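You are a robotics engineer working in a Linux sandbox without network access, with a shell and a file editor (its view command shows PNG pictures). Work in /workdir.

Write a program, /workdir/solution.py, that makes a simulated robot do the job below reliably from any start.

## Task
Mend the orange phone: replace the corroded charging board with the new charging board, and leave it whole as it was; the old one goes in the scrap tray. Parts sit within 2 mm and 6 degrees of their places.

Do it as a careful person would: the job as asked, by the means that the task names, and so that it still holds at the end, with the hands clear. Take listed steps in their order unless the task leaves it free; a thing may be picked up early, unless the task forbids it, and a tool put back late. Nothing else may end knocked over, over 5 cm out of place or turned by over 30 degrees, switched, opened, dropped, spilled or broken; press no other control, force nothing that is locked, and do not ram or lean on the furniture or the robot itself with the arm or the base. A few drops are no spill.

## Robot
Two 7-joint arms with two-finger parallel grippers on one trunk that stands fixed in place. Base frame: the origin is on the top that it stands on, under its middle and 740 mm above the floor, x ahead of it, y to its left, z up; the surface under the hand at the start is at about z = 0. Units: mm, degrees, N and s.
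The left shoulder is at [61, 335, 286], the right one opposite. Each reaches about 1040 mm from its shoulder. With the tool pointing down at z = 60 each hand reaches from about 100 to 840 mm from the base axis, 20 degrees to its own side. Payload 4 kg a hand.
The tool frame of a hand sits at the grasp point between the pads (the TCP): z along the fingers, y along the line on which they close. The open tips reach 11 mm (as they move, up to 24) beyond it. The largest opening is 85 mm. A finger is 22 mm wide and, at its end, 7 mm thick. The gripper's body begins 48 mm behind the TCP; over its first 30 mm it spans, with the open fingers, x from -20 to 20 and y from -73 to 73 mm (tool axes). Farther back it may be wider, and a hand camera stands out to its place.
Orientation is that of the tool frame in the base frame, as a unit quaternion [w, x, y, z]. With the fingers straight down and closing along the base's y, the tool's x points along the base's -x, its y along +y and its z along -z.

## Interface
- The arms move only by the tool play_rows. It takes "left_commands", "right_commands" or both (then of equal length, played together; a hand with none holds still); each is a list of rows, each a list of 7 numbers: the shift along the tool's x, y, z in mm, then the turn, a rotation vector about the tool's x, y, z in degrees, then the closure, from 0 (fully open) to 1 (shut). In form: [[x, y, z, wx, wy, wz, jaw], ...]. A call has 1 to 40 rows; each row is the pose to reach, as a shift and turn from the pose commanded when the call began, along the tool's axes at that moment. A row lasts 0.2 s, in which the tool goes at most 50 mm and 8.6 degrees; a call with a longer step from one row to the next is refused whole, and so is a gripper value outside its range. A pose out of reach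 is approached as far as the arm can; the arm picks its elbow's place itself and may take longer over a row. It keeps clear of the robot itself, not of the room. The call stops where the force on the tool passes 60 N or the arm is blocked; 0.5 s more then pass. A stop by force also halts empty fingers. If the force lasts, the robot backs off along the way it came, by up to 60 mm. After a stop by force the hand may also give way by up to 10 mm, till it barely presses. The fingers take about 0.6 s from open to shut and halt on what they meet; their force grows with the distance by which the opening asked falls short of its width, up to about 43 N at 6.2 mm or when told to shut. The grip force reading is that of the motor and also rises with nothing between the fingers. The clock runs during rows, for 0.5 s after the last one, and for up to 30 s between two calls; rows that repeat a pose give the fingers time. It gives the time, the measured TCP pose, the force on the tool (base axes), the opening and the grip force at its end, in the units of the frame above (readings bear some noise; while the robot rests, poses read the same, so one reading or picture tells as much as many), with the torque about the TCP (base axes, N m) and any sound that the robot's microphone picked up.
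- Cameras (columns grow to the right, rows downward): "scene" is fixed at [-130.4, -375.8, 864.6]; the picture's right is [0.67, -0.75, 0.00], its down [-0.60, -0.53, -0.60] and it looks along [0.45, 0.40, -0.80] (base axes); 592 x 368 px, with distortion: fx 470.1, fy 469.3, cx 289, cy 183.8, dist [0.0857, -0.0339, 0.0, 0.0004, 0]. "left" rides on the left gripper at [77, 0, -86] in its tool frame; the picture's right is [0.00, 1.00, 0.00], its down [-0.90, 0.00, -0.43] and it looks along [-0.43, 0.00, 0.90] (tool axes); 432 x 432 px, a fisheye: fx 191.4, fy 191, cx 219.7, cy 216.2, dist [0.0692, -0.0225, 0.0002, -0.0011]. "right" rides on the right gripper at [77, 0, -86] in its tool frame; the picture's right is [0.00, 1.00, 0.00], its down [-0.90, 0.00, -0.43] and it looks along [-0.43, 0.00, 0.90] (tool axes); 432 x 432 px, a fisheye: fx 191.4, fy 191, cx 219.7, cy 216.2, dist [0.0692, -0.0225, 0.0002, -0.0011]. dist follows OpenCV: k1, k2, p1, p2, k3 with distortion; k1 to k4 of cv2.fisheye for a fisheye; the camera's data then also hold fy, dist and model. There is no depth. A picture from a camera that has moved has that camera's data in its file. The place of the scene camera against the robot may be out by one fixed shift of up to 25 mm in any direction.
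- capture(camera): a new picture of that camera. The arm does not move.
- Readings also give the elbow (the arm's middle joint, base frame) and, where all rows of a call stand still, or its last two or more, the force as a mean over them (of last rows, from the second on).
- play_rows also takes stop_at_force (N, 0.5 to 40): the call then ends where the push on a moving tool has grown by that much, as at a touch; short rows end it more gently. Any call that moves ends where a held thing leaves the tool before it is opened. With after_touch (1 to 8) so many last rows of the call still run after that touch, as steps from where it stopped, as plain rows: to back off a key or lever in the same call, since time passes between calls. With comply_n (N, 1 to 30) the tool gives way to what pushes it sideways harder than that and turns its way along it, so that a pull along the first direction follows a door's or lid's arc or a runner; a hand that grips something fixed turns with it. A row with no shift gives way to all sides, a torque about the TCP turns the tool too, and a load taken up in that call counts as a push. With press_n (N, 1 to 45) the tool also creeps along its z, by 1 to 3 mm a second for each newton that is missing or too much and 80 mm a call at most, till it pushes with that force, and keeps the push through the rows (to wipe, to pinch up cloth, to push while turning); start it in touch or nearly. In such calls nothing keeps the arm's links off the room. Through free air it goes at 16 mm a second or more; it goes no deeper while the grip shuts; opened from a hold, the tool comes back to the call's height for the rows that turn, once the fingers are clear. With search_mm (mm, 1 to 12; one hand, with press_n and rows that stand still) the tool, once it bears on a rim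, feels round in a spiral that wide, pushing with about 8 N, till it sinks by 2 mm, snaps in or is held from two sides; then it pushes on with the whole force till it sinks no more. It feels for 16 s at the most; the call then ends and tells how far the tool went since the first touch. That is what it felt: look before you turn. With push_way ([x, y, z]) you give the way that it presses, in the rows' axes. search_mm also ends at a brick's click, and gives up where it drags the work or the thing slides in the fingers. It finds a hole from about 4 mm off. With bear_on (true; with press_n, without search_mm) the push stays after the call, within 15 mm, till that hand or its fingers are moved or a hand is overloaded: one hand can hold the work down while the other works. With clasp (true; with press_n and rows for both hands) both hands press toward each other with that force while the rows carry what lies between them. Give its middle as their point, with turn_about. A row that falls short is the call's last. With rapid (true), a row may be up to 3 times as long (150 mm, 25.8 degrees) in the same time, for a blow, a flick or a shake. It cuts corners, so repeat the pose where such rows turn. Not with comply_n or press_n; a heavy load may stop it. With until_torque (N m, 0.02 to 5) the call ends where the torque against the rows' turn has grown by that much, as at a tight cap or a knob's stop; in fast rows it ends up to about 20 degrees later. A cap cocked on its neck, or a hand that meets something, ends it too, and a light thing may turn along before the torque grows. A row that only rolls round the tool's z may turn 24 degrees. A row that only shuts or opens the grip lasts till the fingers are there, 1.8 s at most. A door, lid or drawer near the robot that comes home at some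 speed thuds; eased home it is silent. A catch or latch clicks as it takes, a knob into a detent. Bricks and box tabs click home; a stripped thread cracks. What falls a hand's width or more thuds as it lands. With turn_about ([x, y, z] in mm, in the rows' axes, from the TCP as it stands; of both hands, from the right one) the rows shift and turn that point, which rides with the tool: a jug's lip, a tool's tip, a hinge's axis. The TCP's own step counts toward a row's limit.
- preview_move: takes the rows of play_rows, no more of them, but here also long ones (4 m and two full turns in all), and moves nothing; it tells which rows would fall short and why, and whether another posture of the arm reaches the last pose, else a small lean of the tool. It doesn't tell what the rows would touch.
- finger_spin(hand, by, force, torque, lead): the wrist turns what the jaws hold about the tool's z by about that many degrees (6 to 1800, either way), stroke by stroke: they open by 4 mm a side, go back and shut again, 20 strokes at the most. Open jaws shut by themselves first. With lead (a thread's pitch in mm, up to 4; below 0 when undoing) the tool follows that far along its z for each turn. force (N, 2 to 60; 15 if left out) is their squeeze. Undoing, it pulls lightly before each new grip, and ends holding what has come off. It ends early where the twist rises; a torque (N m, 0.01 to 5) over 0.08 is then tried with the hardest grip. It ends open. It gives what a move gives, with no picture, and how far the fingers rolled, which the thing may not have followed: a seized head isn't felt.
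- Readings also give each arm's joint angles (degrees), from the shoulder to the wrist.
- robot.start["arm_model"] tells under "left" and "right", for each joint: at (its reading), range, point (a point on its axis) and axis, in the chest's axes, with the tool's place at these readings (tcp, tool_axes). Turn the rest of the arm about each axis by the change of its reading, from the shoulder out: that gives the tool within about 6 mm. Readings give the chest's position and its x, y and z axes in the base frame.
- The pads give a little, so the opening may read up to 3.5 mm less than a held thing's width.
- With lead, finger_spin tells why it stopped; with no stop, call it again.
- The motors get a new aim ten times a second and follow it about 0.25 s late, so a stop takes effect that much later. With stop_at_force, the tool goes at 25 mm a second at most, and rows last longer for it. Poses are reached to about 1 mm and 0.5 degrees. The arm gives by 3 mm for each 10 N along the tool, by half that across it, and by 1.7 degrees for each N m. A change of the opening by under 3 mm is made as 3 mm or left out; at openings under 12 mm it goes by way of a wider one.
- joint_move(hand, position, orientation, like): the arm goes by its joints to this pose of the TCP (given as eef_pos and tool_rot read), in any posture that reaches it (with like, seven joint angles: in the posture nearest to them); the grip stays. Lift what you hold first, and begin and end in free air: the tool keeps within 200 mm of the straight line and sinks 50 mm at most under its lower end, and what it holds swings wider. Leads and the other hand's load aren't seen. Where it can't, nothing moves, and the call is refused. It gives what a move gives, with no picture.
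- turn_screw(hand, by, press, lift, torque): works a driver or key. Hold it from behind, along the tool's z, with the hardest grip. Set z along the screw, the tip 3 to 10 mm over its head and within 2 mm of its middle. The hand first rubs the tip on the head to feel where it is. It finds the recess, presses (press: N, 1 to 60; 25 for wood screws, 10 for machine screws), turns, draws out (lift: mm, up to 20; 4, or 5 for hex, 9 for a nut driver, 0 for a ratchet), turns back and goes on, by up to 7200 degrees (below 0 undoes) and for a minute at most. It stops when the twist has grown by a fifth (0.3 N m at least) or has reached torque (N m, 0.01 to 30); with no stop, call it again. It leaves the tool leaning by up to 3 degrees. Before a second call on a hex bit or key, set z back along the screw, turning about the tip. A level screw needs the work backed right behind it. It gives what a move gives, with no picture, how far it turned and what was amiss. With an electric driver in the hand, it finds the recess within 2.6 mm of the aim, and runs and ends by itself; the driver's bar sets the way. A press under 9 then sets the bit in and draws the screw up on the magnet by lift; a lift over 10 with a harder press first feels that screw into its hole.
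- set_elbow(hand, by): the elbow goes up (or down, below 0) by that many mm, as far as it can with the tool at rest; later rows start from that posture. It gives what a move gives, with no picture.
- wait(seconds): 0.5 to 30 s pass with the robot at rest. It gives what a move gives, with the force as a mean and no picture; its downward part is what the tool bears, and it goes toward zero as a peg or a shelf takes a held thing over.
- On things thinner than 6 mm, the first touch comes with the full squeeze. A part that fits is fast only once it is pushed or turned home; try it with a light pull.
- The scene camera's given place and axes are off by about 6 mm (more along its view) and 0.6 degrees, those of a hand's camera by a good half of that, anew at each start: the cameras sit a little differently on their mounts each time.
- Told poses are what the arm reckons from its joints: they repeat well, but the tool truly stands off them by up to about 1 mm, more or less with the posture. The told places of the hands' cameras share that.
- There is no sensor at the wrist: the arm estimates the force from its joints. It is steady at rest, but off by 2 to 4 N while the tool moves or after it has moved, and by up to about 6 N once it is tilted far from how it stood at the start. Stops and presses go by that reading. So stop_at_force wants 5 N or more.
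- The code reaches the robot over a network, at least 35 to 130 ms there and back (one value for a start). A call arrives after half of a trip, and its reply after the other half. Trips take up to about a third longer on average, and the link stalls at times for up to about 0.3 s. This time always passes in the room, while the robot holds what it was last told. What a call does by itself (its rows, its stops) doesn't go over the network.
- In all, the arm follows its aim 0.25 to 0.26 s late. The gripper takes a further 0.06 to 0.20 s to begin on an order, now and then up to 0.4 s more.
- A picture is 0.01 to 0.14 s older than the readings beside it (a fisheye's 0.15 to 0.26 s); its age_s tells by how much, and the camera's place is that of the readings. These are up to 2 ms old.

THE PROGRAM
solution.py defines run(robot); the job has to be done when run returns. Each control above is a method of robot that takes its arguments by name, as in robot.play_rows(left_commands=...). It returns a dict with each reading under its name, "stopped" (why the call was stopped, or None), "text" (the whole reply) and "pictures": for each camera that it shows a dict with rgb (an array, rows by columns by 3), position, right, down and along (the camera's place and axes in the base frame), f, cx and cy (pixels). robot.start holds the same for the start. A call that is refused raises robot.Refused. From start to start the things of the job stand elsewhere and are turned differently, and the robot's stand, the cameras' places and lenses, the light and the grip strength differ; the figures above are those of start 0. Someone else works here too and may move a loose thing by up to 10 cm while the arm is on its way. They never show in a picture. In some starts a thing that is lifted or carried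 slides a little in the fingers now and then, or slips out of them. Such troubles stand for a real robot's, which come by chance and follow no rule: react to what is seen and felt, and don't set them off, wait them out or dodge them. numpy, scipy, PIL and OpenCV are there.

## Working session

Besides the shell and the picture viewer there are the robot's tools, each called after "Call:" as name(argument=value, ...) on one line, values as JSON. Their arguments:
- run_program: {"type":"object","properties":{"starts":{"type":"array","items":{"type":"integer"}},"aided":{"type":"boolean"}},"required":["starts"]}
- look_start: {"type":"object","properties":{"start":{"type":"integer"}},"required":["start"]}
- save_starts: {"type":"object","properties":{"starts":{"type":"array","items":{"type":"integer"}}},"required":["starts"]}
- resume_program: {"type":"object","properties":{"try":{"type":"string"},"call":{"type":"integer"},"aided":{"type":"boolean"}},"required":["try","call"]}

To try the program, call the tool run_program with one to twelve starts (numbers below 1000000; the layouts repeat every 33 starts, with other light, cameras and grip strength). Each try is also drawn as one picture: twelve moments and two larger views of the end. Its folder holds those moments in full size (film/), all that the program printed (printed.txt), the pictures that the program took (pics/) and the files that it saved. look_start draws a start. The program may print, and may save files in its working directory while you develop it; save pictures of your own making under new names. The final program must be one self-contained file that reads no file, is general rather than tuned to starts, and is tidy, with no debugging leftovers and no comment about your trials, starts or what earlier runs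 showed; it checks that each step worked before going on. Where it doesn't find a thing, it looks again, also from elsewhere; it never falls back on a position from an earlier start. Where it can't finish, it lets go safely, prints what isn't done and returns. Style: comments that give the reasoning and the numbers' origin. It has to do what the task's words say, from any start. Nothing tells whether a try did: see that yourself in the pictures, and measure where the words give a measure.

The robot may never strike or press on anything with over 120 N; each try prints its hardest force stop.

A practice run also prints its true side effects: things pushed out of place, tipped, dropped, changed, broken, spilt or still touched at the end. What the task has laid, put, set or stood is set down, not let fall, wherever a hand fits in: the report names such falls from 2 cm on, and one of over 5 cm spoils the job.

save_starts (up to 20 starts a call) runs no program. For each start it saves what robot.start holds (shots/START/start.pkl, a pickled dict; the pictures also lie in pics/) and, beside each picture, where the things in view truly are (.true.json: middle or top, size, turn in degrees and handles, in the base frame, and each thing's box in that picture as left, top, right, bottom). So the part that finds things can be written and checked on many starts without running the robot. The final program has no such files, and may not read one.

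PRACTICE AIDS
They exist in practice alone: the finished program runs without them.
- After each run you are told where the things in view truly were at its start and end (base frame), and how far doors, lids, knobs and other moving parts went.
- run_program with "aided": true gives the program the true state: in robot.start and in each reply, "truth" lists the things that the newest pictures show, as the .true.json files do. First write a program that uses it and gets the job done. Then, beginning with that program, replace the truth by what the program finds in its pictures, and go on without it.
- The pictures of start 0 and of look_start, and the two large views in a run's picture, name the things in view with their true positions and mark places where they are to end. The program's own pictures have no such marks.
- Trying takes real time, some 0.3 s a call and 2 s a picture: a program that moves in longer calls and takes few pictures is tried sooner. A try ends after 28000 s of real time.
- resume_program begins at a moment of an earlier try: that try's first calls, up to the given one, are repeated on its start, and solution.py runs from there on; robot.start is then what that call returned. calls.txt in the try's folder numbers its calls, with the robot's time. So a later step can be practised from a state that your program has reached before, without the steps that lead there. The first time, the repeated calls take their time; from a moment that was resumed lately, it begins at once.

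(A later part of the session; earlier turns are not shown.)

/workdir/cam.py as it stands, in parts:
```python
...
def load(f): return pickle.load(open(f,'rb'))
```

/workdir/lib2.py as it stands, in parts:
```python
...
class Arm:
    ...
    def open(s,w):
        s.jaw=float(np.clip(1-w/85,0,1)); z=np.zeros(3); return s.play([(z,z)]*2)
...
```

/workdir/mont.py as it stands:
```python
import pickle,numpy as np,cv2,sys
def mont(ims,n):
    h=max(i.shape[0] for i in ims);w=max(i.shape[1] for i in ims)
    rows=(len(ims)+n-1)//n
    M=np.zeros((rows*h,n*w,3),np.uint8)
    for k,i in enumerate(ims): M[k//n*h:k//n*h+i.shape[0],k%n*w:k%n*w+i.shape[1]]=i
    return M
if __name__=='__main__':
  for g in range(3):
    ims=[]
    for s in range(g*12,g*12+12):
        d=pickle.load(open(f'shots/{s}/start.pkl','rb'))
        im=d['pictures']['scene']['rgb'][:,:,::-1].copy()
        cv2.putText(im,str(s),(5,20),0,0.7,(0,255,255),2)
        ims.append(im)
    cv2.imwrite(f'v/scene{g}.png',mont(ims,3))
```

```bash
cd /workdir && cat p3_view.py p4_find.py
```

```text
# ------------------------------------------------------------------ pictures

def tip_depth(opening):
    """How far the fingertips reach beyond the TCP: they swing on links of 57 mm, from 11 mm
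    when open to 24 mm when shut."""
    return np.sqrt(57.15 ** 2 - max(0, opening / 2 - 5) ** 2) - 33.05 + 0.3 * min(1, opening / 46)


class View:
    """A picture of a hand's camera. The hand's frame is the tool frame with z turned up."""

    def __init__(self, picture, hand, opening, mount, balance):
        self.picture, self.hand, self.opening = picture, hand, opening
        self.rgb = (picture['rgb'] * balance).astype(np.float32)
        self.axes = np.stack([picture[key] for key in ('right', 'down', 'along')], 1)
        self.camera = self.camera_for(mount)

    def camera_for(self, mount):
        """The camera's pose, given by how much it sits shifted and turned on its mount."""
        camera = np.eye(4)
        camera[:3, :3], camera[:3, 3] = self.axes, self.hand[:3, 3]
        return camera @ pose(0, 0, 0, *mount[3:]) @ pose(*(LEVER + mount[:3]))

    def pixels(self, points, camera=None):
        camera = self.camera if camera is None else camera
        x, y, z = np.moveaxis((np.asarray(points) - camera[:3, 3]) @ camera[:3, :3], -1, 0)
        radius = np.hypot(x, y) + 1e-9
        angle = np.arctan2(radius, z)
        picture = self.picture
        bent = angle * np.polyval([*picture['dist'][::-1], 1], angle ** 2) / radius
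        return np.stack([picture['cx'] + picture['f'] * x * bent,
                         picture['cy'] + picture['fy'] * y * bent], -1)

    def colours(self, points):
        where = self.pixels(points).astype(np.float32)
        return cv2.remap(self.rgb, where[..., 0], where[..., 1], cv2.INTER_CUBIC)

    def sees(self, points):
        """False for points outside the fisheye's circle or behind the gripper."""
        inside = norm(self.pixels(points) - (np.array(self.rgb.shape[:2]) - 1) / 2, axis=-1) < 208
        eye = apply(inv(self.hand), self.camera[:3, 3])
        ray = apply(inv(self.hand), points) - eye

        def crossing(x):
            share = np.minimum((x - eye[0]) / np.minimum(ray[..., 0], -1e-6), 1)
            return np.abs(eye[1] + share * ray[..., 1]), eye[2] + share * ray[..., 2]
        (front_y, front_z), (back_y, _) = crossing(12), crossing(-12)
        inner, tip = self.opening / 2, -tip_depth(self.opening)
        # A finger is 22 mm wide; it thickens from 7 mm at the tip toward its links.
        outer = inner + 9 + 0.45 * (front_z - tip)
        finger = (front_z > tip - 1) & (back_y > inner - 1) & (front_y < outer)
        return inside & ~((ray[..., 0] + eye[0] < 12) & (finger | (front_z > tip + 55)))

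    def plan(self, frame, half, scale=1):
        """The plane z = 0 of a frame as seen square on, and the points behind its pixels."""
        steps = np.arange(-round(half * scale), round(half * scale) + 1) / scale
        x, y = np.meshgrid(steps, steps, indexing='ij')
        points = apply(frame, np.stack([x, y, 0 * x], -1))
        return self.colours(points), points


def dot_depths(colours, clear):
    """Log brightness, and how much darker each pixel is than all that lies `clear` pixels
    round it: high on dark dots, but not on lines, edges or shadows."""
    grey = cv2.GaussianBlur(np.log(colours.mean(2).clip(0) + 10), (0, 0), 0.27 * clear)
    around = [np.roll(grey, (round(clear * np.cos(a)), round(clear * np.sin(a))), (0, 1))
              for a in np.arange(8) * np.pi / 4]
    return grey, np.min(around, 0) - grey


def find_dot(view, frame, reach, clear):
    """The pixel of a dark dot within `reach` mm of a frame's origin, or None."""
    scale, margin = 5, 25
    colours, points = view.plan(frame, reach + margin / scale, scale)
    grey, depth = dot_depths(colours, clear * scale)
    depth = depth[margin:-margin, margin:-margin]
    row, column = np.add(np.unravel_index(depth.argmax(), depth.shape), margin)
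    near = np.s_[row - 6:row + 7, column - 6:column + 7]
    dark = (cv2.GaussianBlur(grey, (0, 0), 1.3 * scale) - grey)[near]
    weight = (dark - 0.5 * dark.max()).clip(0)
    if depth.max() < 0.04 or not weight.any():
        return None
    return view.pixels(np.average(points[near].reshape(-1, 3), 0, weight.ravel()))


def find_screws(view, holder, reach):
    """Pairs of a screw's place in the holder's frame and its pixel."""
    found = [(screw, find_dot(view, holder @ pose(*screw), reach, 2.6))
             for screw in SCREWS[view.sees(apply(holder, SCREWS))]]
    return [pair for pair in found if pair[1] is not None]


def rough_mount(view):
    """The shift of the camera on its mount that puts all four pin holes on dark dots."""
    shifts = np.mgrid[-11:11:0.6, -11:11:0.6, -22:22:1.0].reshape(3, -1).T
    holes_seen = apply(view.hand, PIN_HOLES)[:, None] - shifts @ view.axes.T
    where = view.pixels(holes_seen, view.camera_for(np.zeros(6)))
    depth = map_coordinates(dot_depths(view.rgb, 6)[1], [where[..., 1], where[..., 0]], order=1)
    return np.r_[shifts[(depth.sum(0) + 4 * depth.min(0)).argmax()], 0, 0, 0]


def calibrate(views, holder):
    """The camera's offset on its mount and the holder's pose, from views with open fingers.
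    The pin holes give the camera's place against the fingers, free of the arm's own errors;
    the screws give its turn. Returns None if too few of them agree."""
    mount = rough_mount(views[0])
    for reach in (8, 2.5):
        for view in views:
            view.camera = view.camera_for(mount)
        screws = [(view, *pair) for view in views for pair in find_screws(view, holder, reach)]
        pins = [(view, point, find_dot(view, view.hand @ pose(*point, pitch=90), 2.5, 1.8))
                for view in views for point in PIN_HOLES]
        pins = [pin for pin in pins if pin[2] is not None]
        if not screws or not pins:
            return None

        def misfits(numbers):
            cameras = {view: view.camera_for(mount + numbers[:6]) for view in views}
            moved = holder @ pose(*numbers[6:])
            return np.concatenate(
                [view.pixels(apply(moved, at), cameras[view]) - seen for view, at, seen in screws]
                + [view.pixels(apply(view.hand, at), cameras[view]) - seen
                   for view, at, seen in pins])
        numbers = solve(misfits, [2, 2, 2, 0.4, 0.4, 0.4, 10, 10, 0.3, 5])
        good = np.abs(misfits(numbers)).reshape(-1, 2).max(1) < 1
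        mount, holder = mount + numbers[:6], holder @ pose(*numbers[6:])
    for view in views:
        view.camera = view.camera_for(mount)
    enough = min(good[:len(screws)].sum(), good[len(screws):].sum()) > 2 * len(views)
    return (mount, holder) if enough else None


def white_balance(views, holder):
    """Channel gains that make the holder's bare steel a neutral grey."""
    steel = apply(holder, [[(x, y, 10) for x in range(-60, 81, 10)] for y in (-52, 52)])
    grey = np.median(np.concatenate([view.colours(steel)[view.sees(steel)] for view in views]), 0)
    return grey.mean() / grey


def refine_holder(view, holder):
    """The holder as this view has it: the arm's small errors change with its posture."""
    screws = find_screws(view, holder, 3)
    if len(screws) < 2:
        return holder
    return holder @ pose(*solve(lambda numbers: np.concatenate(
        [view.pixels(apply(holder @ pose(*numbers), at)) - seen for at, seen in screws]),
        [0.6, 0.6, 0.1, 0.05]))


def silhouette(view, edges, at):
    """The samples' places in the part's frame: where a wall faces the camera, its foot."""
    eye = apply(inv(at), view.camera[:3, 3])
    facing = ((eye - edges[:, :3]) * edges[:, 3:6]).sum(1) > 0
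    return edges[:, :3] - np.outer(facing * edges[:, 9], [0, 0, 1])


def match_edges(view, edges, at, reach):
    """Looks across each edge sample for the step in colour that belongs there. Returns the
    visible samples, the pixels of their steps, their normals in the picture and the steps'
    steepness (grey levels per mm)."""
    points = silhouette(view, edges, at)
    visible = view.sees(apply(at, points))
    points, normals, colours = points[visible], edges[visible, 3:6], edges[visible, 6:9]
    if not len(points):
        return points, points[:, :2], points[:, :2], np.zeros(0)
    across = np.arange(-reach - 1.2, reach + 1.3, 0.2)
    tangents = np.cross(normals, [0, 0, 1])
    lines = points[:, None] + across[:, None] * normals[:, None]
    profile = np.mean([view.colours(apply(at, lines + side * tangents[:, None]))
                       for side in (-0.7, 0, 0.7)], 0)
    change = -gaussian_filter1d(profile, 2, axis=1, order=1) / 0.2
    steep = np.where(colours.any(1)[:, None], (change * colours[:, None]).sum(2),
                     norm(change, axis=2))
    # Of two steps, the nearer is preferred unless the other is clearly the steeper.
    best = (steep * (1 - 0.4 * (across / reach) ** 2))[:, 6:-6].argmax(1) + 6
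    near = np.clip(best[:, None] + np.arange(-4, 5), 0, len(across) - 1)
    weight = np.take_along_axis(steep, near, 1)
    peak = weight.max(1)
    weight = (weight - 0.7 * peak[:, None]).clip(1e-6)
    offset = (across[near] * weight).sum(1) / weight.sum(1)
    found = view.pixels(apply(at, points + offset[:, None] * normals))
    run = view.pixels(apply(at, points + tangents)) - view.pixels(apply(at, points - tangents))
    return points, found, run[:, ::-1] * [1, -1] / norm(run, axis=1)[:, None], peak


def fit(views, edges, guess, spread, reach=3):
    """Moves a pose from `guess` till the edges lie on those in the views; spread is its
    uncertainty (x, y, z, yaw, pitch, roll). Returns the pose and the share of edges that fit."""
    at = guess
    for span in (reach, min(reach, 2), 1.2):
        matches = [(view, *match_edges(view, edges, at, span)) for view in views]
        # The grain of the pictures makes steps of up to about 6 grey levels per mm.
        clear = np.concatenate([match[4] for match in matches]) > 7
        if clear.sum() < 6:
            return guess, 0

        def misfits(numbers):
            moved = guess @ pose(*numbers)
            return np.concatenate([((view.pixels(apply(moved, points)) - found) * normals).sum(1)
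                                   for view, points, found, normals, _ in matches])[clear]
        numbers = solve(misfits, spread)
        at = guess @ pose(*numbers)
    return at, (np.abs(misfits(numbers)) < 0.7).sum() / max(len(clear), len(edges) * 0.6)


# ------------------------------------------------------------------ finding things

def shares(colours):
    """Red, green and blue as shares of their sum: the same in light and shade."""
    return np.moveaxis(colours / (colours.sum(-1, keepdims=True) + 10), -1, 0)


def is_orange(colours):
    red, green, blue = shares(colours)
    return (red > 0.46) & (green - blue > 0.07)


def is_red(colours):
    red, green, blue = shares(colours)
    return (red > 0.47) & (green - blue < 0.06)


def is_pink(colours):
    red, green, blue = shares(colours)
    return (red - green > 0.06) & (blue - green > -0.02) & (red < 0.52) & (colours.sum(-1) > 130)


def is_mat(colours):
    red, _, blue = shares(colours)
    return blue - red > 0.1


def patches(view, test, around, z, half=260):
    """The patches of one colour on the plane at height z, largest first, as the pose (x along
    the longer side), length and width of the rectangle that each of them fills."""
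    colours, points = view.plan(pose(*around[:2], z), half)
    mask = (test(cv2.GaussianBlur(colours, (0, 0), 1)) & view.sees(points)).astype(np.uint8)
    found = []
    for contour in cv2.findContours(mask, cv2.RETR_EXTERNAL, cv2.CHAIN_APPROX_SIMPLE)[0]:
        (column, row), (along_y, along_x), angle = cv2.minAreaRect(contour)
        if cv2.contourArea(contour) > max(60, 0.75 * along_x * along_y):
            yaw = (90 - angle + 90 * (along_y > along_x)) % 180 - 90
            found.append((pose(*points[0, 0] + [row, column, 0], yaw),
                          max(along_x, along_y) + 1, min(along_x, along_y) + 1))
    return sorted(found, key=lambda patch: -patch[1] * patch[2])


def patch_of_size(view, test, around, z, length, width, slack):
    """The patch nearest in size. Side walls seen aslant make a patch larger, by up to slack."""
    fitting = [(abs(long - length) + abs(short - width), at)
               for at, long, short in patches(view, test, around, z)
               if -4 < long - length < slack and -4 < short - width < slack]
    return min(fitting, key=lambda pair: pair[0])[1] if fitting else None


def free_spot(view, wishes):
    """The first of these poses where the cover and the open fingers have bare mat under them."""
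    footprint = np.moveaxis(np.mgrid[-70:71:2, -44:45:2, 0:1], 0, -1)[:, :, 0]
    for spot in wishes:
        points = apply(spot, footprint)
        if (is_mat(view.colours(points)) & view.sees(points)).mean() > 0.998:
            return spot
    return None


def search(view, outline, marks, around, z, half):
    """The likeliest poses of a flat part at height z within `half` mm of a place: every place
    and heading is scored by how many of the part's edges find a step in colour there."""
    margin = int(max(norm(outline[:, :2], axis=1))) + 2
    colours, points = view.plan(pose(*around[:2], z), half + margin)
    colours = cv2.GaussianBlur(colours, (0, 0), 0.8)
    slope = np.stack(np.gradient(colours, axis=(0, 1))) * view.sees(points)[..., None]
    responses = {}

    def response(colour, sector):
        if (colour, sector) not in responses:
            c, s = np.cos(sector * np.pi / 12), np.sin(sector * np.pi / 12)
            across, along = -c * slope[0] - s * slope[1], s * slope[0] - c * slope[1]
            step = (across @ np.float32(colour) - np.abs(along @ np.float32(colour)) if any(colour)
                    else norm(across, axis=2) - norm(along, axis=2))
            step = np.float32(step / 10).clip(0, 1)
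            responses[colour, sector] = cv2.dilate(step, np.ones((3, 3)))
        return responses[colour, sector]

    size = 2 * half + 1
    best, heading = np.zeros((size, size), np.float32), np.zeros((size, size))
    for yaw in np.arange(0, 360, min(10, 200 / margin)):
        score = np.zeros_like(best)
        for edges in (outline, marks):
            places = np.round(apply(pose(yaw=yaw), edges[:, :3])).astype(int) + margin
            sectors = np.round((np.degrees(np.arctan2(edges[:, 4], edges[:, 3])) + yaw) / 15) % 24
            for (row, column, _), sector, edge in zip(places, sectors, edges):
                score += response(tuple(edge[6:9]), sector)[
                    row:row + size, column:column + size] / len(edges)
        heading[score > best] = yaw
        best = np.maximum(best, score)
    found = []
    for _ in range(4):
        row, column = np.unravel_index(best.argmax(), best.shape)
        found.append((best[row, column], pose(*points[row + margin, column + margin],
                                              heading[row, column])))
        cv2.circle(best, (int(column), int(row)), 8, 0, -1)
    return found
```

```bash
cd /workdir && cat lib2.py e9.py; cat last.sh; cat dev.py
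```

```text
import numpy as np, cv2, pickle
from scipy.spatial.transform import Rotation as Rot
def spin(deg): return Rot.from_euler('z',deg,degrees=True).as_matrix()
def down(yaw=0): return spin(yaw)@np.diag([1.,-1,-1])
def tip(w): return 24.1-57.15+np.sqrt(57.15**2-max(0,w/2-5)**2)+0.3*min(1,w/46)
class Arm:
    def __init__(s,robot,side):
        s.robot=robot; s.side=side; s.read(robot.start); s.jaw=0. if s.width>80 else 1.
    def read(s,r):
        s.r=r; n=s.side; w,x,y,z=r[n+'_tool_rot']
        s.pos=np.array(r[n+'_eef_pos'],float); s.R=Rot.from_quat([x,y,z,w]).as_matrix()
        s.force=np.array(r[n+'_force']); s.width=r[n+'_grip_width']
        if 'heard' in r['text']: print('HEARD',r.get('heard'),r['clock'])
        return r
    def play(s,steps,**kw):
        rows=[[*map(float,s.R.T@d),*map(float,s.R.T@w),s.jaw] for d,w in steps]
        r=s.read(s.robot.play_rows(**{s.side+'_commands':rows},**kw))
        if r['stopped'] and 'as much as was asked' not in r['stopped']: print('STOP',r['stopped'])
        return r
    def err(s,p,R): return np.asarray(p,float)-s.pos, Rot.from_matrix(R@s.R.T).as_rotvec(degrees=True)
    def move(s,p,yaw=0,step=40,R=None):
        R=down(yaw) if R is None else R
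        for _ in range(3):
            d,w=s.err(p,R); n=max(1,int(np.ceil(max(np.linalg.norm(d)/step,np.linalg.norm(w)/8))))
            r=s.play([(d*k/n,w*k/n) for k in [*range(1,n+1),n]])
            d,w=s.err(p,R)
            if r['stopped'] or (np.linalg.norm(d)<2 and np.linalg.norm(w)<1): return r
        print('SHORT',p,s.pos,r['text'][-300:])
    def settle(s,p,yaw=0,tol=0.35,tolz=0.6):
        for i in range(15):
            d,w=s.err(p,down(yaw)); turn=abs(w[2])>0.3 or np.hypot(*w[:2])>0.55
            SET.append((i,s.side,*d,*w))
            if np.hypot(*d[:2])<tol and abs(d[2])<tolz and not turn: break
            g=[0.7,0.5,0.4][min(i,2)]
            w=g*w*turn
            s.play([(g*d+[0,0,2.2],w+np.array([0,0,1.2])*turn),(g*d,w),(g*d,w)])
        s.its=i; return i
    def open(s,w):
        s.jaw=float(np.clip(1-w/85,0,1)); z=np.zeros(3); return s.play([(z,z)]*2)
    def grip(s,w):
        z=np.zeros(3); ws=list(np.arange(w-3,s.width-2.9,3.3)[::-1])
        for v in ws:
            s.open(v)
    def shift(s,d,step=10,**kw):
        d=np.asarray(d,float); n=int(np.ceil(np.linalg.norm(d)/step)); return s.play([(d*k/n,np.zeros(3)) for k in range(1,n+1)],**kw)
    def touch(s,depth,f=5,step=1): return bool(s.shift([0,0,-depth],step,stop_at_force=f)['stopped'])
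    def jm(s,p,yaw,like):
        x,y,z,w=Rot.from_matrix(down(yaw)).as_quat()
        s.read(s.robot.joint_move(hand=s.side,position=[float(v) for v in p],orientation=[w,x,y,z],like=like))
    def park(s):
        k=1 if s.side=='left' else -1; s.jm([380,330*k,330],-90*k,[0,0,0,100,0,80,90])
    def enter(s):
        k=1 if s.side=='left' else -1; s.jm([220,60*k,250],0,[60,10,0,110,0,60,-60])
    def snap(s,name=None):
        r=s.robot.capture(camera=s.side); p=r['pictures'][s.side]
        if name: pickle.dump({'pic':p,'pos':s.pos,'R':s.R,'truth':r.get('truth'),'w':s.width},open(f'{name}.pkl','wb'))
        return p
    def say(s,t=''): print(t,s.pos,'F',s.force,'w',s.width,'its',getattr(s,'its',None))
SET=[]
def done(): pickle.dump(SET,open('SET.pkl','wb')); print('\n'*3000)
def truth(A,name,n=0):
    for cam in (A.side,'scene'):
        for t in A.robot.capture(camera=cam)['truth']:
            if t['name']==name and 'centre' in t: return np.array(t['centre']),t['yaw']+90
def take(A,p,w,name,yaw=0,pull=18,view=True):
    if view: A.move(p+np.array([0,0,25])-spin(yaw)@[25,0,0],yaw); A.snap(name+'_view')
    A.move(np.add(p,[0,0,12]),yaw); A.open(w+7); A.move(p,yaw,step=8); A.settle(p,yaw); A.grip(w) if w<50 else A.open(0); A.say(name+' grip')
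    A.snap(name+'_grip')
    A.shift([0,0,pull],3); A.say('lifted'); A.snap(name+'_held')
def put(A,p,w,name,yaw=0):
    A.move([p[0],p[1],A.pos[2]],yaw); A.move(np.add(p,[0,0,5]),yaw,step=10); A.snap(name+'_over'); A.touch(12); A.say('put'); q=A.pos.copy(); A.open(w+7); A.move([p[0],p[1],75],yaw); return q
def fit(A,p,w,name):
    A.move([p[0],p[1],A.pos[2]]); A.move(p,step=10); A.settle(p); A.snap(name+'_hover'); A.touch(14); A.say(name+' in'); A.snap(name+'_in')
def calib(A,c):
    for k,(d,yaw) in enumerate([([-50,0,80],0),([0,0,75],0),([-20,-35,80],50),([-20,35,80],-50)]):
        A.move(c+d,yaw); A.snap(f'{A.side}_cal{k}')
def run(robot):
    L=Arm(robot,'left'); R=Arm(robot,'right')
    T={t['name']:t for t in robot.start['truth'] if 'centre' in t}
    c=np.array(T['phone body']['centre'])*[1,1,0]
    for A,k in((L,1),(R,-1)): A.move([400,330*k,340],180); A.park()
    R.enter(); R.snap('right_high'); R.move(c+[-50,0,170]); R.snap('right_mid'); calib(R,c)
    take(R,c+[0,0,51],58,'cover',view=False); R.move(c+[-10,150,70]); qc=put(R,[55,165,23],58,'cover',90); R.move(c+[-10,150,75]); R.snap('rests')
    take(R,c+[-9,0,55],48,'coil'); qp=put(R,c+[-9,153,31],48,'coil')
    take(R,c+[-45,0,53.3],48,'speaker'); qs=put(R,c+[19,231,35],48,'speaker')
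    R.move([220,-60,250]); R.park(); L.enter(); L.snap('left_high'); L.move(c+[-50,0,170]); L.snap('left_mid'); calib(L,c)
    L.move(c+[-60,0,70]); L.snap('old_view')
    L.open(50); L.move(c+[-45,0,57]); L.settle(c+[-45,0,57]); L.touch(12); L.say('lip'); L.grip(46)
    if abs(L.width-46)>0.8: return done()
    L.shift([0,0,12],1,stop_at_force=8); L.say('lift'); L.shift([0,0,8]); L.snap('old_held'); L.move([150,-150,75]); L.snap('tray')
    p,_=truth(L,'scrap tray'); put(L,[p[0],p[1],26],46,'old'); L.open(85)
    L.move([120,-150,100]); L.snap('new_far')
    p,yaw=truth(L,'new charging board'); L.move([p[0],p[1],70],yaw); p,yaw=truth(L,'new charging board'); p=p*[1,1,0]+[0,0,31.5]+spin(yaw)@[4,0,0]
    take(L,p,46,'new',yaw,36); L.move([150,-120,68]); fit(L,c+[-45,0,59],46,'new'); L.open(53); L.shift([0,0,18]); L.move(c+[-60,0,70]); L.snap('new_done')
    L.move([220,60,250]); L.park(); R.enter(); R.move(c+[0,150,90])
    take(R,qs,48,'speaker2',pull=34); fit(R,c+[-45,0,61],48,'speaker'); R.open(55); R.shift([0,0,18]); R.move(c+[-60,0,70]); R.snap('speaker_done')
    take(R,qp,48,'coil2',pull=34); fit(R,c+[-9,0,60],48,'coil'); R.open(55); R.shift([0,0,18]); R.move(c+[-40,0,70]); R.snap('coil_done')
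    R.open(85); R.move(c+[-10,150,75]); take(R,qc,58,'cover2',90,pull=45); R.move(c+[-10,150,70]); R.move(c+[0,0,68]); R.snap('cover_hover')
    if PROBE:
      for ax in range(2):
        for d in [-2.5,-1.8,-1.2,1.2,1.8,2.5]:
            q=c+[0,0,60.]; q[ax]+=d; R.move(q); R.settle(q); R.touch(14); R.say(f'ins {ax} {d}'); R.shift([0,0,61-R.pos[2]],3)
    fit(R,c+[0,0,60],58,'cover')
    for k in range(6):
        R.shift([0,0,-2],1); R.say('press')
    R.shift([0,0,12],3,stop_at_force=5); R.say('pull'); R.open(70); R.move(c+[-40,0,75]); R.snap('cover_done'); R.move([220,-60,250])
    done()
PROBE=False
d=$(ls -d /workdir/runs/* | tail -1); grep -v '^$' $d/printed.txt | cut -c1-${1:-200}; tail -1 $d/calls.txt; echo $d
import pickle,glob,sys
exec(''.join(open(f).read() for f in ['p1_geom.py','p2_model.py','p3_view.py','p4_find.py']))
np.set_printoptions(precision=2,suppress=True,linewidth=170)
STARTS={0:'runs/015_start0',**{s:f'runs/016_start{s}' for s in [1,2,3,4,5,10,21,22]}}
def raw(s,n):
    try: return pickle.load(open(f'{STARTS[s]}/{n}.pkl','rb'))
    except FileNotFoundError: return None
def mk(d,mount,wb=1):
    H=np.eye(4); H[:3,:3]=d['R']@np.diag([1.,-1,-1]); H[:3,3]=d['pos']; v=View(d['pic'],H,d['w'],mount,wb); v.truth=d['truth']; return v
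def tr(v,name):
    for t in (v['truth'] if isinstance(v,dict) else v.truth):
        if t['name']==name and 'centre' in t: return t
def six(T): return np.r_[T[:3,3],Rotation.from_matrix(T[:3,:3]).as_rotvec(degrees=True)[::-1]]
try: CAL=pickle.load(open('cal.pkl','rb'))
except Exception: CAL={}
def side(n): return 'left' if n.startswith(('left','old','new','tray')) else 'right'
def get(s,n):
    d=raw(s,n); return d and mk(d,CAL[s,side(n)][0],CAL[s,side(n)][2])
def holder(s,n): return CAL[s,side(n)][1]
def draw(v,edges,at,half=35,sc=6):
    im=np.ascontiguousarray(v.plan(at,half,sc)[0][::-1,::-1,::-1].clip(0,255).astype(np.uint8))
    P=apply(at,silhouette(v,edges,at)); ok=v.sees(P); e=apply(inv(at),v.camera[:3,3]); Q=apply(inv(at),P); Q=e+(Q-e)*(e[2]/(e[2]-Q[:,2]))[:,None]
    for q,k in zip(Q,ok): cv2.circle(im,(int(round((half-q[1])*sc)),int(round((half-q[0])*sc))),1,(0,255,0) if k else (0,0,255),-1)
    return im
from mont import mont
```

```bash
cd /workdir && ls runs/ && ls runs/016_start3 | head -80 && cat runs/016_start3/printed.txt | grep -v '^$' | head -60
```

```text
002_start1
004_start0
005_start0
006_start0
007_start0
008_start0
009_start0
010_start0
011_start0
012_start0
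013_start0
014_start0
015_start0
016_start1
016_start10
016_start2
016_start21
016_start22
016_start3
016_start4
016_start5
017_start3
018_start3
SET.pkl
calls.txt
coil2_grip.pkl
coil2_held.pkl
coil2_view.pkl
coil_done.pkl
coil_grip.pkl
coil_held.pkl
coil_hover.pkl
coil_in.pkl
coil_over.pkl
coil_view.pkl
cover2_grip.pkl
cover2_held.pkl
cover2_view.pkl
cover_done.pkl
cover_grip.pkl
cover_held.pkl
cover_hover.pkl
cover_in.pkl
cover_over.pkl
film
film.png
left_cal0.pkl
left_cal1.pkl
left_cal2.pkl
left_cal3.pkl
left_high.pkl
left_mid.pkl
new_done.pkl
new_far.pkl
new_grip.pkl
new_held.pkl
new_hover.pkl
new_in.pkl
new_view.pkl
old_held.pkl
old_over.pkl
old_view.pkl
pics
printed.txt
rests.pkl
right_cal0.pkl
right_cal1.pkl
right_cal2.pkl
right_cal3.pkl
right_high.pkl
right_mid.pkl
solution.py
speaker2_grip.pkl
speaker2_held.pkl
speaker2_view.pkl
speaker_done.pkl
speaker_grip.pkl
speaker_held.pkl
speaker_hover.pkl
speaker_in.pkl
speaker_over.pkl
speaker_view.pkl
tray.pkl
cover grip [187.  -40.7  50.6] F [ 0.2  0.6 -1. ] w 58.1 its 1
HEARD pop 43.0
lifted [187.1 -40.4  68.9] F [ 0.4 -0.9 -1.4] w 58.1 its 1
put [ 55.1 165.7  22.5] F [ 0.6 -0.1 -0.7] w 58.1 its 1
coil grip [177.9 -40.   54.9] F [-0.3  0.8 -0.3] w 48.0 its 0
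lifted [178.1 -39.9  73.3] F [-1.5 -1.2 -1.6] w 48.0 its 0
put [178.5 112.8  31. ] F [-1.3 -1.2 -0.7] w 48.0 its 0
speaker grip [142.2 -40.1  53.3] F [ 0.8 -1.  -1.3] w 48.0 its 3
lifted [142.2 -39.7  71.3] F [ 1.3  0.1 -1.4] w 48.0 its 3
put [206.3 191.   33.6] F [ 0.  -0.8 -0.3] w 48.0 its 3
lip [142.1 -39.9  50.3] F [0.2 0.9 2.1] w 50.4 its 3
lift [142.6 -40.   62.1] F [0.6 0.7 0.9] w 46.0 its 3
put [ 236.6 -214.9   25.7] F [-0.1  0.3  1.3] w 46.0 its 3
new grip [  79.8 -187.9   31.8] F [0.4 0.8 0.6] w 46.0 its 0
lifted [  79.3 -188.    68.4] F [-0.7  0.8  0.7] w 46.0 its 0
new in [142.1 -40.6  51.2] F [ 0.4 -0.6  1.7] w 46.0 its 5
speaker2 grip [206.5 191.2  33.7] F [-0.7 -0.4 -2.4] w 48.0 its 1
lifted [206.3 190.7  67.6] F [-0.9 -1.4 -0.7] w 48.0 its 1
speaker in [142.1 -40.2  53.6] F [-1.3  1.2 -0.6] w 48.0 its 2
coil2 grip [178.5 113.1  30.8] F [ 1.3 -1.6 -1.6] w 48.0 its 6
lifted [178.9 112.5  65.1] F [-1.8  0.7 -0.9] w 48.0 its 6
coil in [178.1 -40.   54.8] F [-1.5 -1.6 -2.1] w 48.0 its 3
cover2 grip [ 55.4 165.8  22.8] F [ 0.5 -1.1 -1.1] w 58.1 its 5
lifted [ 55.1 166.1  67.5] F [ 0.2 -0.3 -2. ] w 58.1 its 5
cover in [187.5 -40.4  52.6] F [ 0.7  0.4 -2.1] w 58.1 its 1
press [187.6 -40.3  52.4] F [ 1.3 -0.7  2.6] w 58.1 its 1
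press [187.7 -40.2  52.3] F [ 0.9 -1.6  7.9] w 58.1 its 1
HEARD snap 295.9
press [187.7 -40.5  51.1] F [ 0.8 -2.7 12.3] w 58.1 its 1
press [187.7 -40.5  51.1] F [ 1.3 -4.3 18.2] w 58.1 its 1
press [187.7 -40.5  51.1] F [ 1.  -5.2 23.2] w 58.1 its 1
press [187.7 -40.5  51.1] F [ 0.6 -6.1 28.5] w 58.1 its 1
pull [187.7 -40.5  51.1] F [ 3.  -1.1 -2.8] w 58.1 its 1
```

```bash
cd /workdir && cat t19.py; echo ------; cat t18.py; echo ------; cat t17.py; echo -----; cat t16.py
```

```text
from dev import *
for n in ['cover_grip','coil_view','speaker_view','old_view','new_hover','new_done','speaker_hover','speaker_done','coil_hover','cover_hover']:
    D=[];k=[]
    for s in STARTS:
        v=get(s,n)
        if v is None: continue
        H=holder(s,n); D.append(six(inv(H)@refine_holder(v,H))[:2]); k.append(len(find_screws(v,H,3)))
    print(f'{n:14}',np.mean(D,0),np.std(D,0),np.abs(D).max(0),k)
usb=np.array([[(x,y,3) for x in(-12,-10.5,-9)] for y in(-2.5,-1.2,0,1.2,2.5)]); face=np.array([[(x,y,0) for x in(-4,0,3)] for y in(-12,-6,0,6,12)])
def stat(v,at):
    c=v.colours(apply(at,usb)).reshape(-1,3); f=v.colours(apply(at,face)).reshape(-1,3); r,g,b=shares(c); fr,fg,fb=shares(f)
    return np.array([c.mean(),c.mean(1).std()/c.mean(),(g-b).mean(),f.mean(),np.median(fb-fr)])
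for N,names in [('new charging board',['new_far','new_view','new_grip']),('corroded charging board',['old_view','left_cal0','left_cal1','new_far'])]:
  for n in names:
    R=[]
    for s in (0,3,4,5,10,21,22):
        v=get(s,n); t=tr(v,N)
        if t is None: continue
        at=pose(*t['centre'][:2],t['foot_top_z'][0]+1,t['yaw']+90)@pose(4); at=fit([v],OLD_BOARD.edges,at,[1,1,.01,2,.01,.01],2)[0]; R.append(stat(v,at))
    print(N[:3],n,np.min(R,0),np.max(R,0))
------
from dev import *
import time
ANYO=box(-14,6,-23,23,ANY,corner=2,step=3.5)
cases=[(get(s,n),'new charging board',14) for s in (0,3,4,5,10,21,22) for n in('left_mid','new_far')]
for f,z in [('runs/017_start3/fell.pkl',1),('runs/018_start3/fell.pkl',1),('runs/018_start3/edge0held.pkl',1)]:
    cases.append((mk(pickle.load(open(f,'rb')),CAL[3,'left'][0],CAL[3,'left'][2]),'new charging board',z))
for v,N,z in cases:
    t=tr(v,N); g=pose(*t['centre'][:2],z,t['yaw']+90)@pose(4); t0=time.time()
    r=search(v,ANYO,NEW_BOARD.marks,(150,-150),z,140)
    print(round(time.time()-t0,1),[(round(float(sc),2),*six(inv(g)@at)[[0,1,3]].round().astype(int).tolist(),round(float(fit([v],np.vstack([ANYO,NEW_BOARD.marks]),at,[3,3,3,8,3,3])[1]),2)) for sc,at in r[:3]])
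------
from dev import *
import time
for s in STARTS:
    c=tr(raw(s,'right_cal0'),'phone body')['centre']; line=f'{s:2}'
    v=mk(raw(s,'right_high'),np.zeros(6)); v=mk(raw(s,'right_high'),rough_mount(v))
    f=lambda at,p:'None' if at is None else str(six(inv(pose(*p))@at)[[0,1,3]].round(1))
    line+=' phone'+f(patch_of_size(v,is_orange,v.hand[:2,3],40,128,58,14),c[:2])
    for n in('left_mid','tray'):
        v=get(s,n)
        if v: t=tr(v,'scrap tray'); line+=' tray'+f(patch_of_size(v,is_red,v.hand[:2,3],24,120,90,30),(*t['centre'][:2],0,(t['yaw']+90)%180-90))
    v=get(s,'rests'); print(line)
    print('     ',[(tuple((six(inv(pose(*c[:2]))@at)[[0,1,3]]).round(1).tolist()),round(a),round(b)) for at,a,b in patches(v,is_pink,v.hand[:2,3],13)])
-----
exec(open('t13.py').read().split('def rep')[0])
import warnings; warnings.simplefilter('ignore')
HO=holes(0,17,DARK)
for n in ['new_view','new_far','new_grip']:
  res={}
  for s in STARTS:
    v=get(s,n)
    if v is None or s==2: continue
    t=tr(v,'new charging board'); g=pose(*t['centre'][:2],14,t['yaw']+90)@pose(4)
    at,sc=fit([v],np.vstack([HO,HO,NEW_BOARD.edges]),g,[3,3,.01,5,.01,.01])
    for l,e in [('outline',BOARD_OUTLINE),('gold',GOLD_PLUG),('usb',USB_SOCKET),('hole',HO[:6]),('hole2',HO[6:])]: res.setdefault(l,(e,[]))[1].append(offs(v,e,at))
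    if n=='new_view':
        a2,s2=fit([v,get(s,'new_far')],NEW_BOARD.edges,g,[3,3,5,5,5,5]); print(s,six(inv(g)@at),round(sc,2),six(inv(at)@a2))
  for l,(e,O) in res.items():
    O=np.array(O); g=groups(e); r=f'{l:9}{n:13}'
    for k in sorted(set(g)):
        m=np.nanmedian(O[:,g==k,0],1); r+=f' {k} {np.nanmean(m):5.2f}±{np.nanstd(m):.2f} ({np.nanmedian(O[:,g==k,1]):3.0f})'
    print(r)
```

View /workdir/start0/pics/000_scene.png

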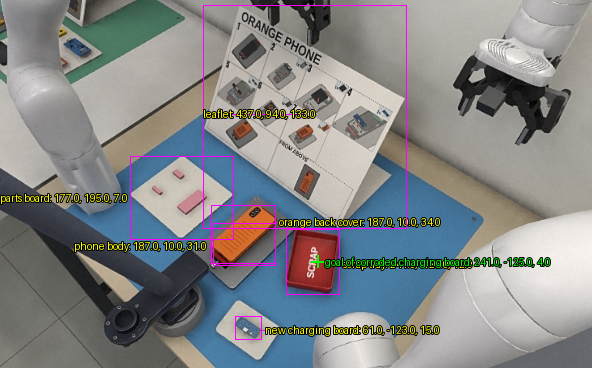

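```bash
cd /workdir && cat show.py && python show.py v/a.png 4 1 1 runs/016_start3/{right_high,right_mid,rests,coil_view,speaker_view,left_high,left_mid,old_view,tray,new_far,new_view,new_hover}.pkl
```

```text
import pickle,sys,cv2,numpy as np,glob
from mont import mont
# show.py out ncols scale rot180 files...
out,n,sc,r=sys.argv[1],int(sys.argv[2]),float(sys.argv[3]),int(sys.argv[4])
ims=[]
for f in sys.argv[5:]:
    im=pickle.load(open(f,'rb'))['pic']['rgb'][:,:,::-1].copy() if f.endswith('pkl') else cv2.imread(f)
    if r: im=im[::-1,::-1].copy()
    im=cv2.resize(im,None,fx=sc,fy=sc,interpolation=cv2.INTER_CUBIC)
    cv2.putText(im,f.split('/')[-1][:-4],(3,14),0,0.5,(0,255,255),1)
    ims.append(im)
cv2.imwrite(out,mont(ims,n))
```

View /workdir/v/a.png

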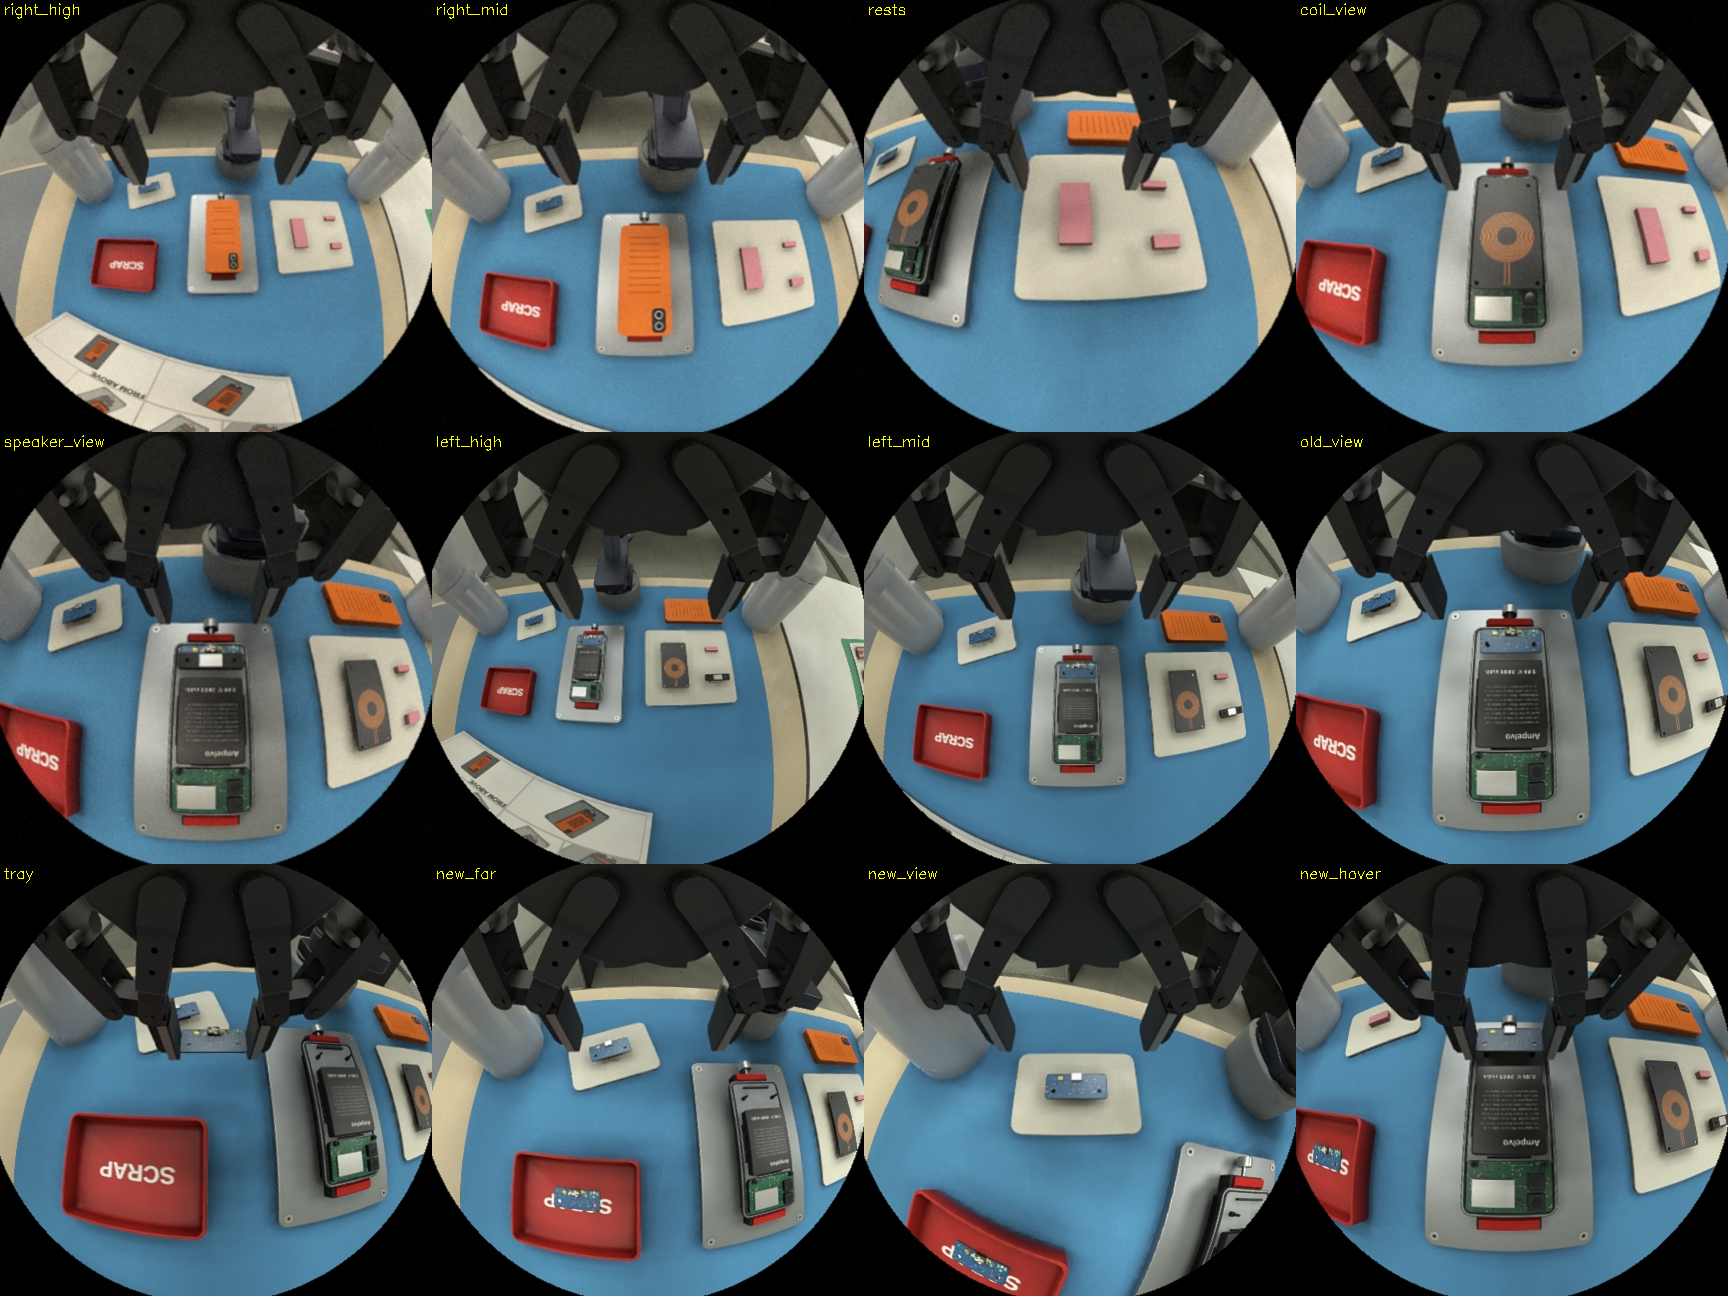

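```bash
cd /workdir && python - <<'E'
import pickle,glob,numpy as np
np.set_printoptions(precision=1,suppress=True,linewidth=170)
S=[pickle.load(open(f,'rb')) for f in sorted(glob.glob('shots/*/start.pkl'))]
for k in ['left_eef_pos','right_eef_pos','left_tool_rot','right_tool_rot','left_grip_width']:
    a=np.array([s[k] for s in S]); print(k,a.min(0),a.max(0))
print(S[0].keys())
import scipy,cv2; print(scipy.__version__,cv2.__version__,np.__version__)
E
cat shots/0/pics/*scene.true.json | head -c 2500; echo; sed -n 1,12p runs/016_start2/calls.txt | cut -c1-250; grep -n -i "stop\|left the" runs/016_start2/printed.txt | head
```

```text
left_eef_pos [373.9 -32.8 246.2] [592.5 167.5 353.6]
right_eef_pos [ 353.5 -531.7  247.5] [ 524.6 -164.2  350.4]
left_tool_rot [-0. -0.  1. -0.] [0. 0. 1. 0.]
right_tool_rot [-0. -0.  1. -0.] [0. 0. 1. 0.]
left_grip_width 85.0 85.3
dict_keys(['stopped', 'text', 'clock', 'left_eef_pos', 'left_tool_rot', 'left_force', 'left_moment', 'left_grip_width', 'left_grip_force', 'left_joint angles', 'left_elbow', 'right_eef_pos', 'right_tool_rot', 'right_force', 'right_moment', 'right_grip_width', 'right_grip_force', 'right_joint angles', 'right_elbow', 'chest position', 'chest axes', 'pictures', 'arm_model'])
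1.16.1 4.12.0 2.3.5
{"time_s": 0.0, "things": [{"name": "new charging board", "centre": [61.0, -123.0, 15.0], "size": [46.0, 20.0, 4.0], "yaw": -82.0, "tilt": 0, "foot_top_z": [13.0, 17.0], "box": [235, 316, 261, 339]}, {"name": "phone body", "centre": [187.0, 10.0, 31.0], "size": [58.0, 128.0, 15.0], "yaw": -90.0, "tilt": 0, "foot_top_z": [24.0, 39.0], "box": [213, 223, 275, 265]}, {"name": "orange back cover", "centre": [187.0, 10.0, 34.0], "size": [58.0, 128.0, 12.0], "yaw": -90.0, "tilt": 0, "foot_top_z": [28.0, 41.0], "box": [211, 205, 275, 263]}, {"name": "scrap tray", "top": [241.0, -125.0, 4.0], "size": [112.0, 82.0], "yaw": 31.0}, {"name": "leaflet", "centre": [437.0, 94.0, 133.0], "size": [420.0, 193.0, 265.0], "yaw": -91.0, "tilt": 0, "foot_top_z": [0.0, 265.0], "box": [203, 5, 406, 228]}, {"name": "scrap tray", "centre": [241.0, -125.0, 12.0], "size": [120.0, 90.0, 24.0], "yaw": 31.0, "tilt": 0, "foot_top_z": [0.0, 24.0], "box": [286, 229, 339, 294]}, {"name": "parts board", "centre": [177.0, 195.0, 7.0], "size": [170.0, 150.0, 13.0], "yaw": -90.0, "tilt": 0, "foot_top_z": [0.0, 13.0], "box": [130, 156, 233, 239]}]}
1 3.5 s play_rows
2 8.6 s joint_move
3 10.9 s play_rows
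4 25.0 s joint_move
5 33.4 s joint_move
6 33.5 s capture
7 34.9 s play_rows
8 35.0 s capture
9 36.5 s play_rows
10 36.6 s capture
11 37.9 s play_rows
12 38.0 s capture
13:STOP stopped in row 4 (left hand): the held thing left the tool; the commanded pose is now the measured one
```

```bash
cd /workdir && python t19.py 2>&1 | tail -8; cat t15.py | head -50; cat t11.py
```

```text
cover_hover    [ 0.03 -0.14] [0.17 0.21] [0.37 0.45] [2, 3, 2, 2, 3, 2, 2, 2]
new new_far [186.57   0.02  -0.01  95.44   0.06] [252.62   0.05   0.01 169.28   0.15]
new new_view [231.84   0.    -0.02 106.66   0.08] [256.77   0.01   0.02 155.74   0.13]
new new_grip [235.8    0.    -0.01 114.67   0.04] [257.31   0.02   0.02 153.33   0.09]
cor old_view [119.24   0.17   0.03 101.07   0.07] [174.6    0.23   0.04 164.37   0.13]
cor left_cal0 [78.53  0.15  0.03 98.29  0.05] [159.57   0.53   0.04 163.     0.1 ]
cor left_cal1 [143.92   0.12   0.02 105.65   0.09] [202.8    0.17   0.04 150.98   0.15]
cor new_far [139.91   0.21   0.03  90.55   0.13] [178.32   0.28   0.05 127.41   0.19]
from dev import *
ims=[]
for s,n,g0,z in [(0,'coil2_held','coil2_grip',14.7),(4,'coil_over','coil_grip',38.7),(22,'coil_held','coil_grip',38.7),(0,'coil_hover','coil2_grip',14.7),(10,'coil_hover','coil2_grip',14.7)]:
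    g=pose(0,0,z-get(s,g0).hand[2,3]); v=get(s,n); ims.append(draw(v,COIL.edges,v.hand@g,50,3.2))
for n in ['new_held','new_hover']:
  for s in (0,3,5,10,21):
    g=pose(0,0,14-get(s,'new_grip').hand[2,3]); v=get(s,n); ims.append(draw(v,NEW_BOARD.edges,v.hand@g,29,5.5)[70:270])
cv2.imwrite('v/a.png',np.vstack([np.hstack(ims[:5]),np.hstack(ims[5:10]),np.hstack(ims[10:])]))
from dev import *
out={}; import time; t=time.time()
for s in STARTS:
    c=tr(raw(s,'right_cal0'),'phone body')['centre']
    for h in('right','left'):
        vs=[mk(raw(s,f'{h}_{n}'),np.zeros(6)) for n in ['mid','cal0','cal1']]
        m0=rough_mount(vs[0])
        r=calibrate(vs,pose(c[0]+2,c[1]-2,0,1)); wb=white_balance(vs,r[1]); out[s,h]=(*r,wb); print(s,h,(r[0]-m0),six(inv(pose(*c[:2]))@r[1])[:4])
pickle.dump(out,open('cal.pkl','wb')); print(time.time()-t)
```

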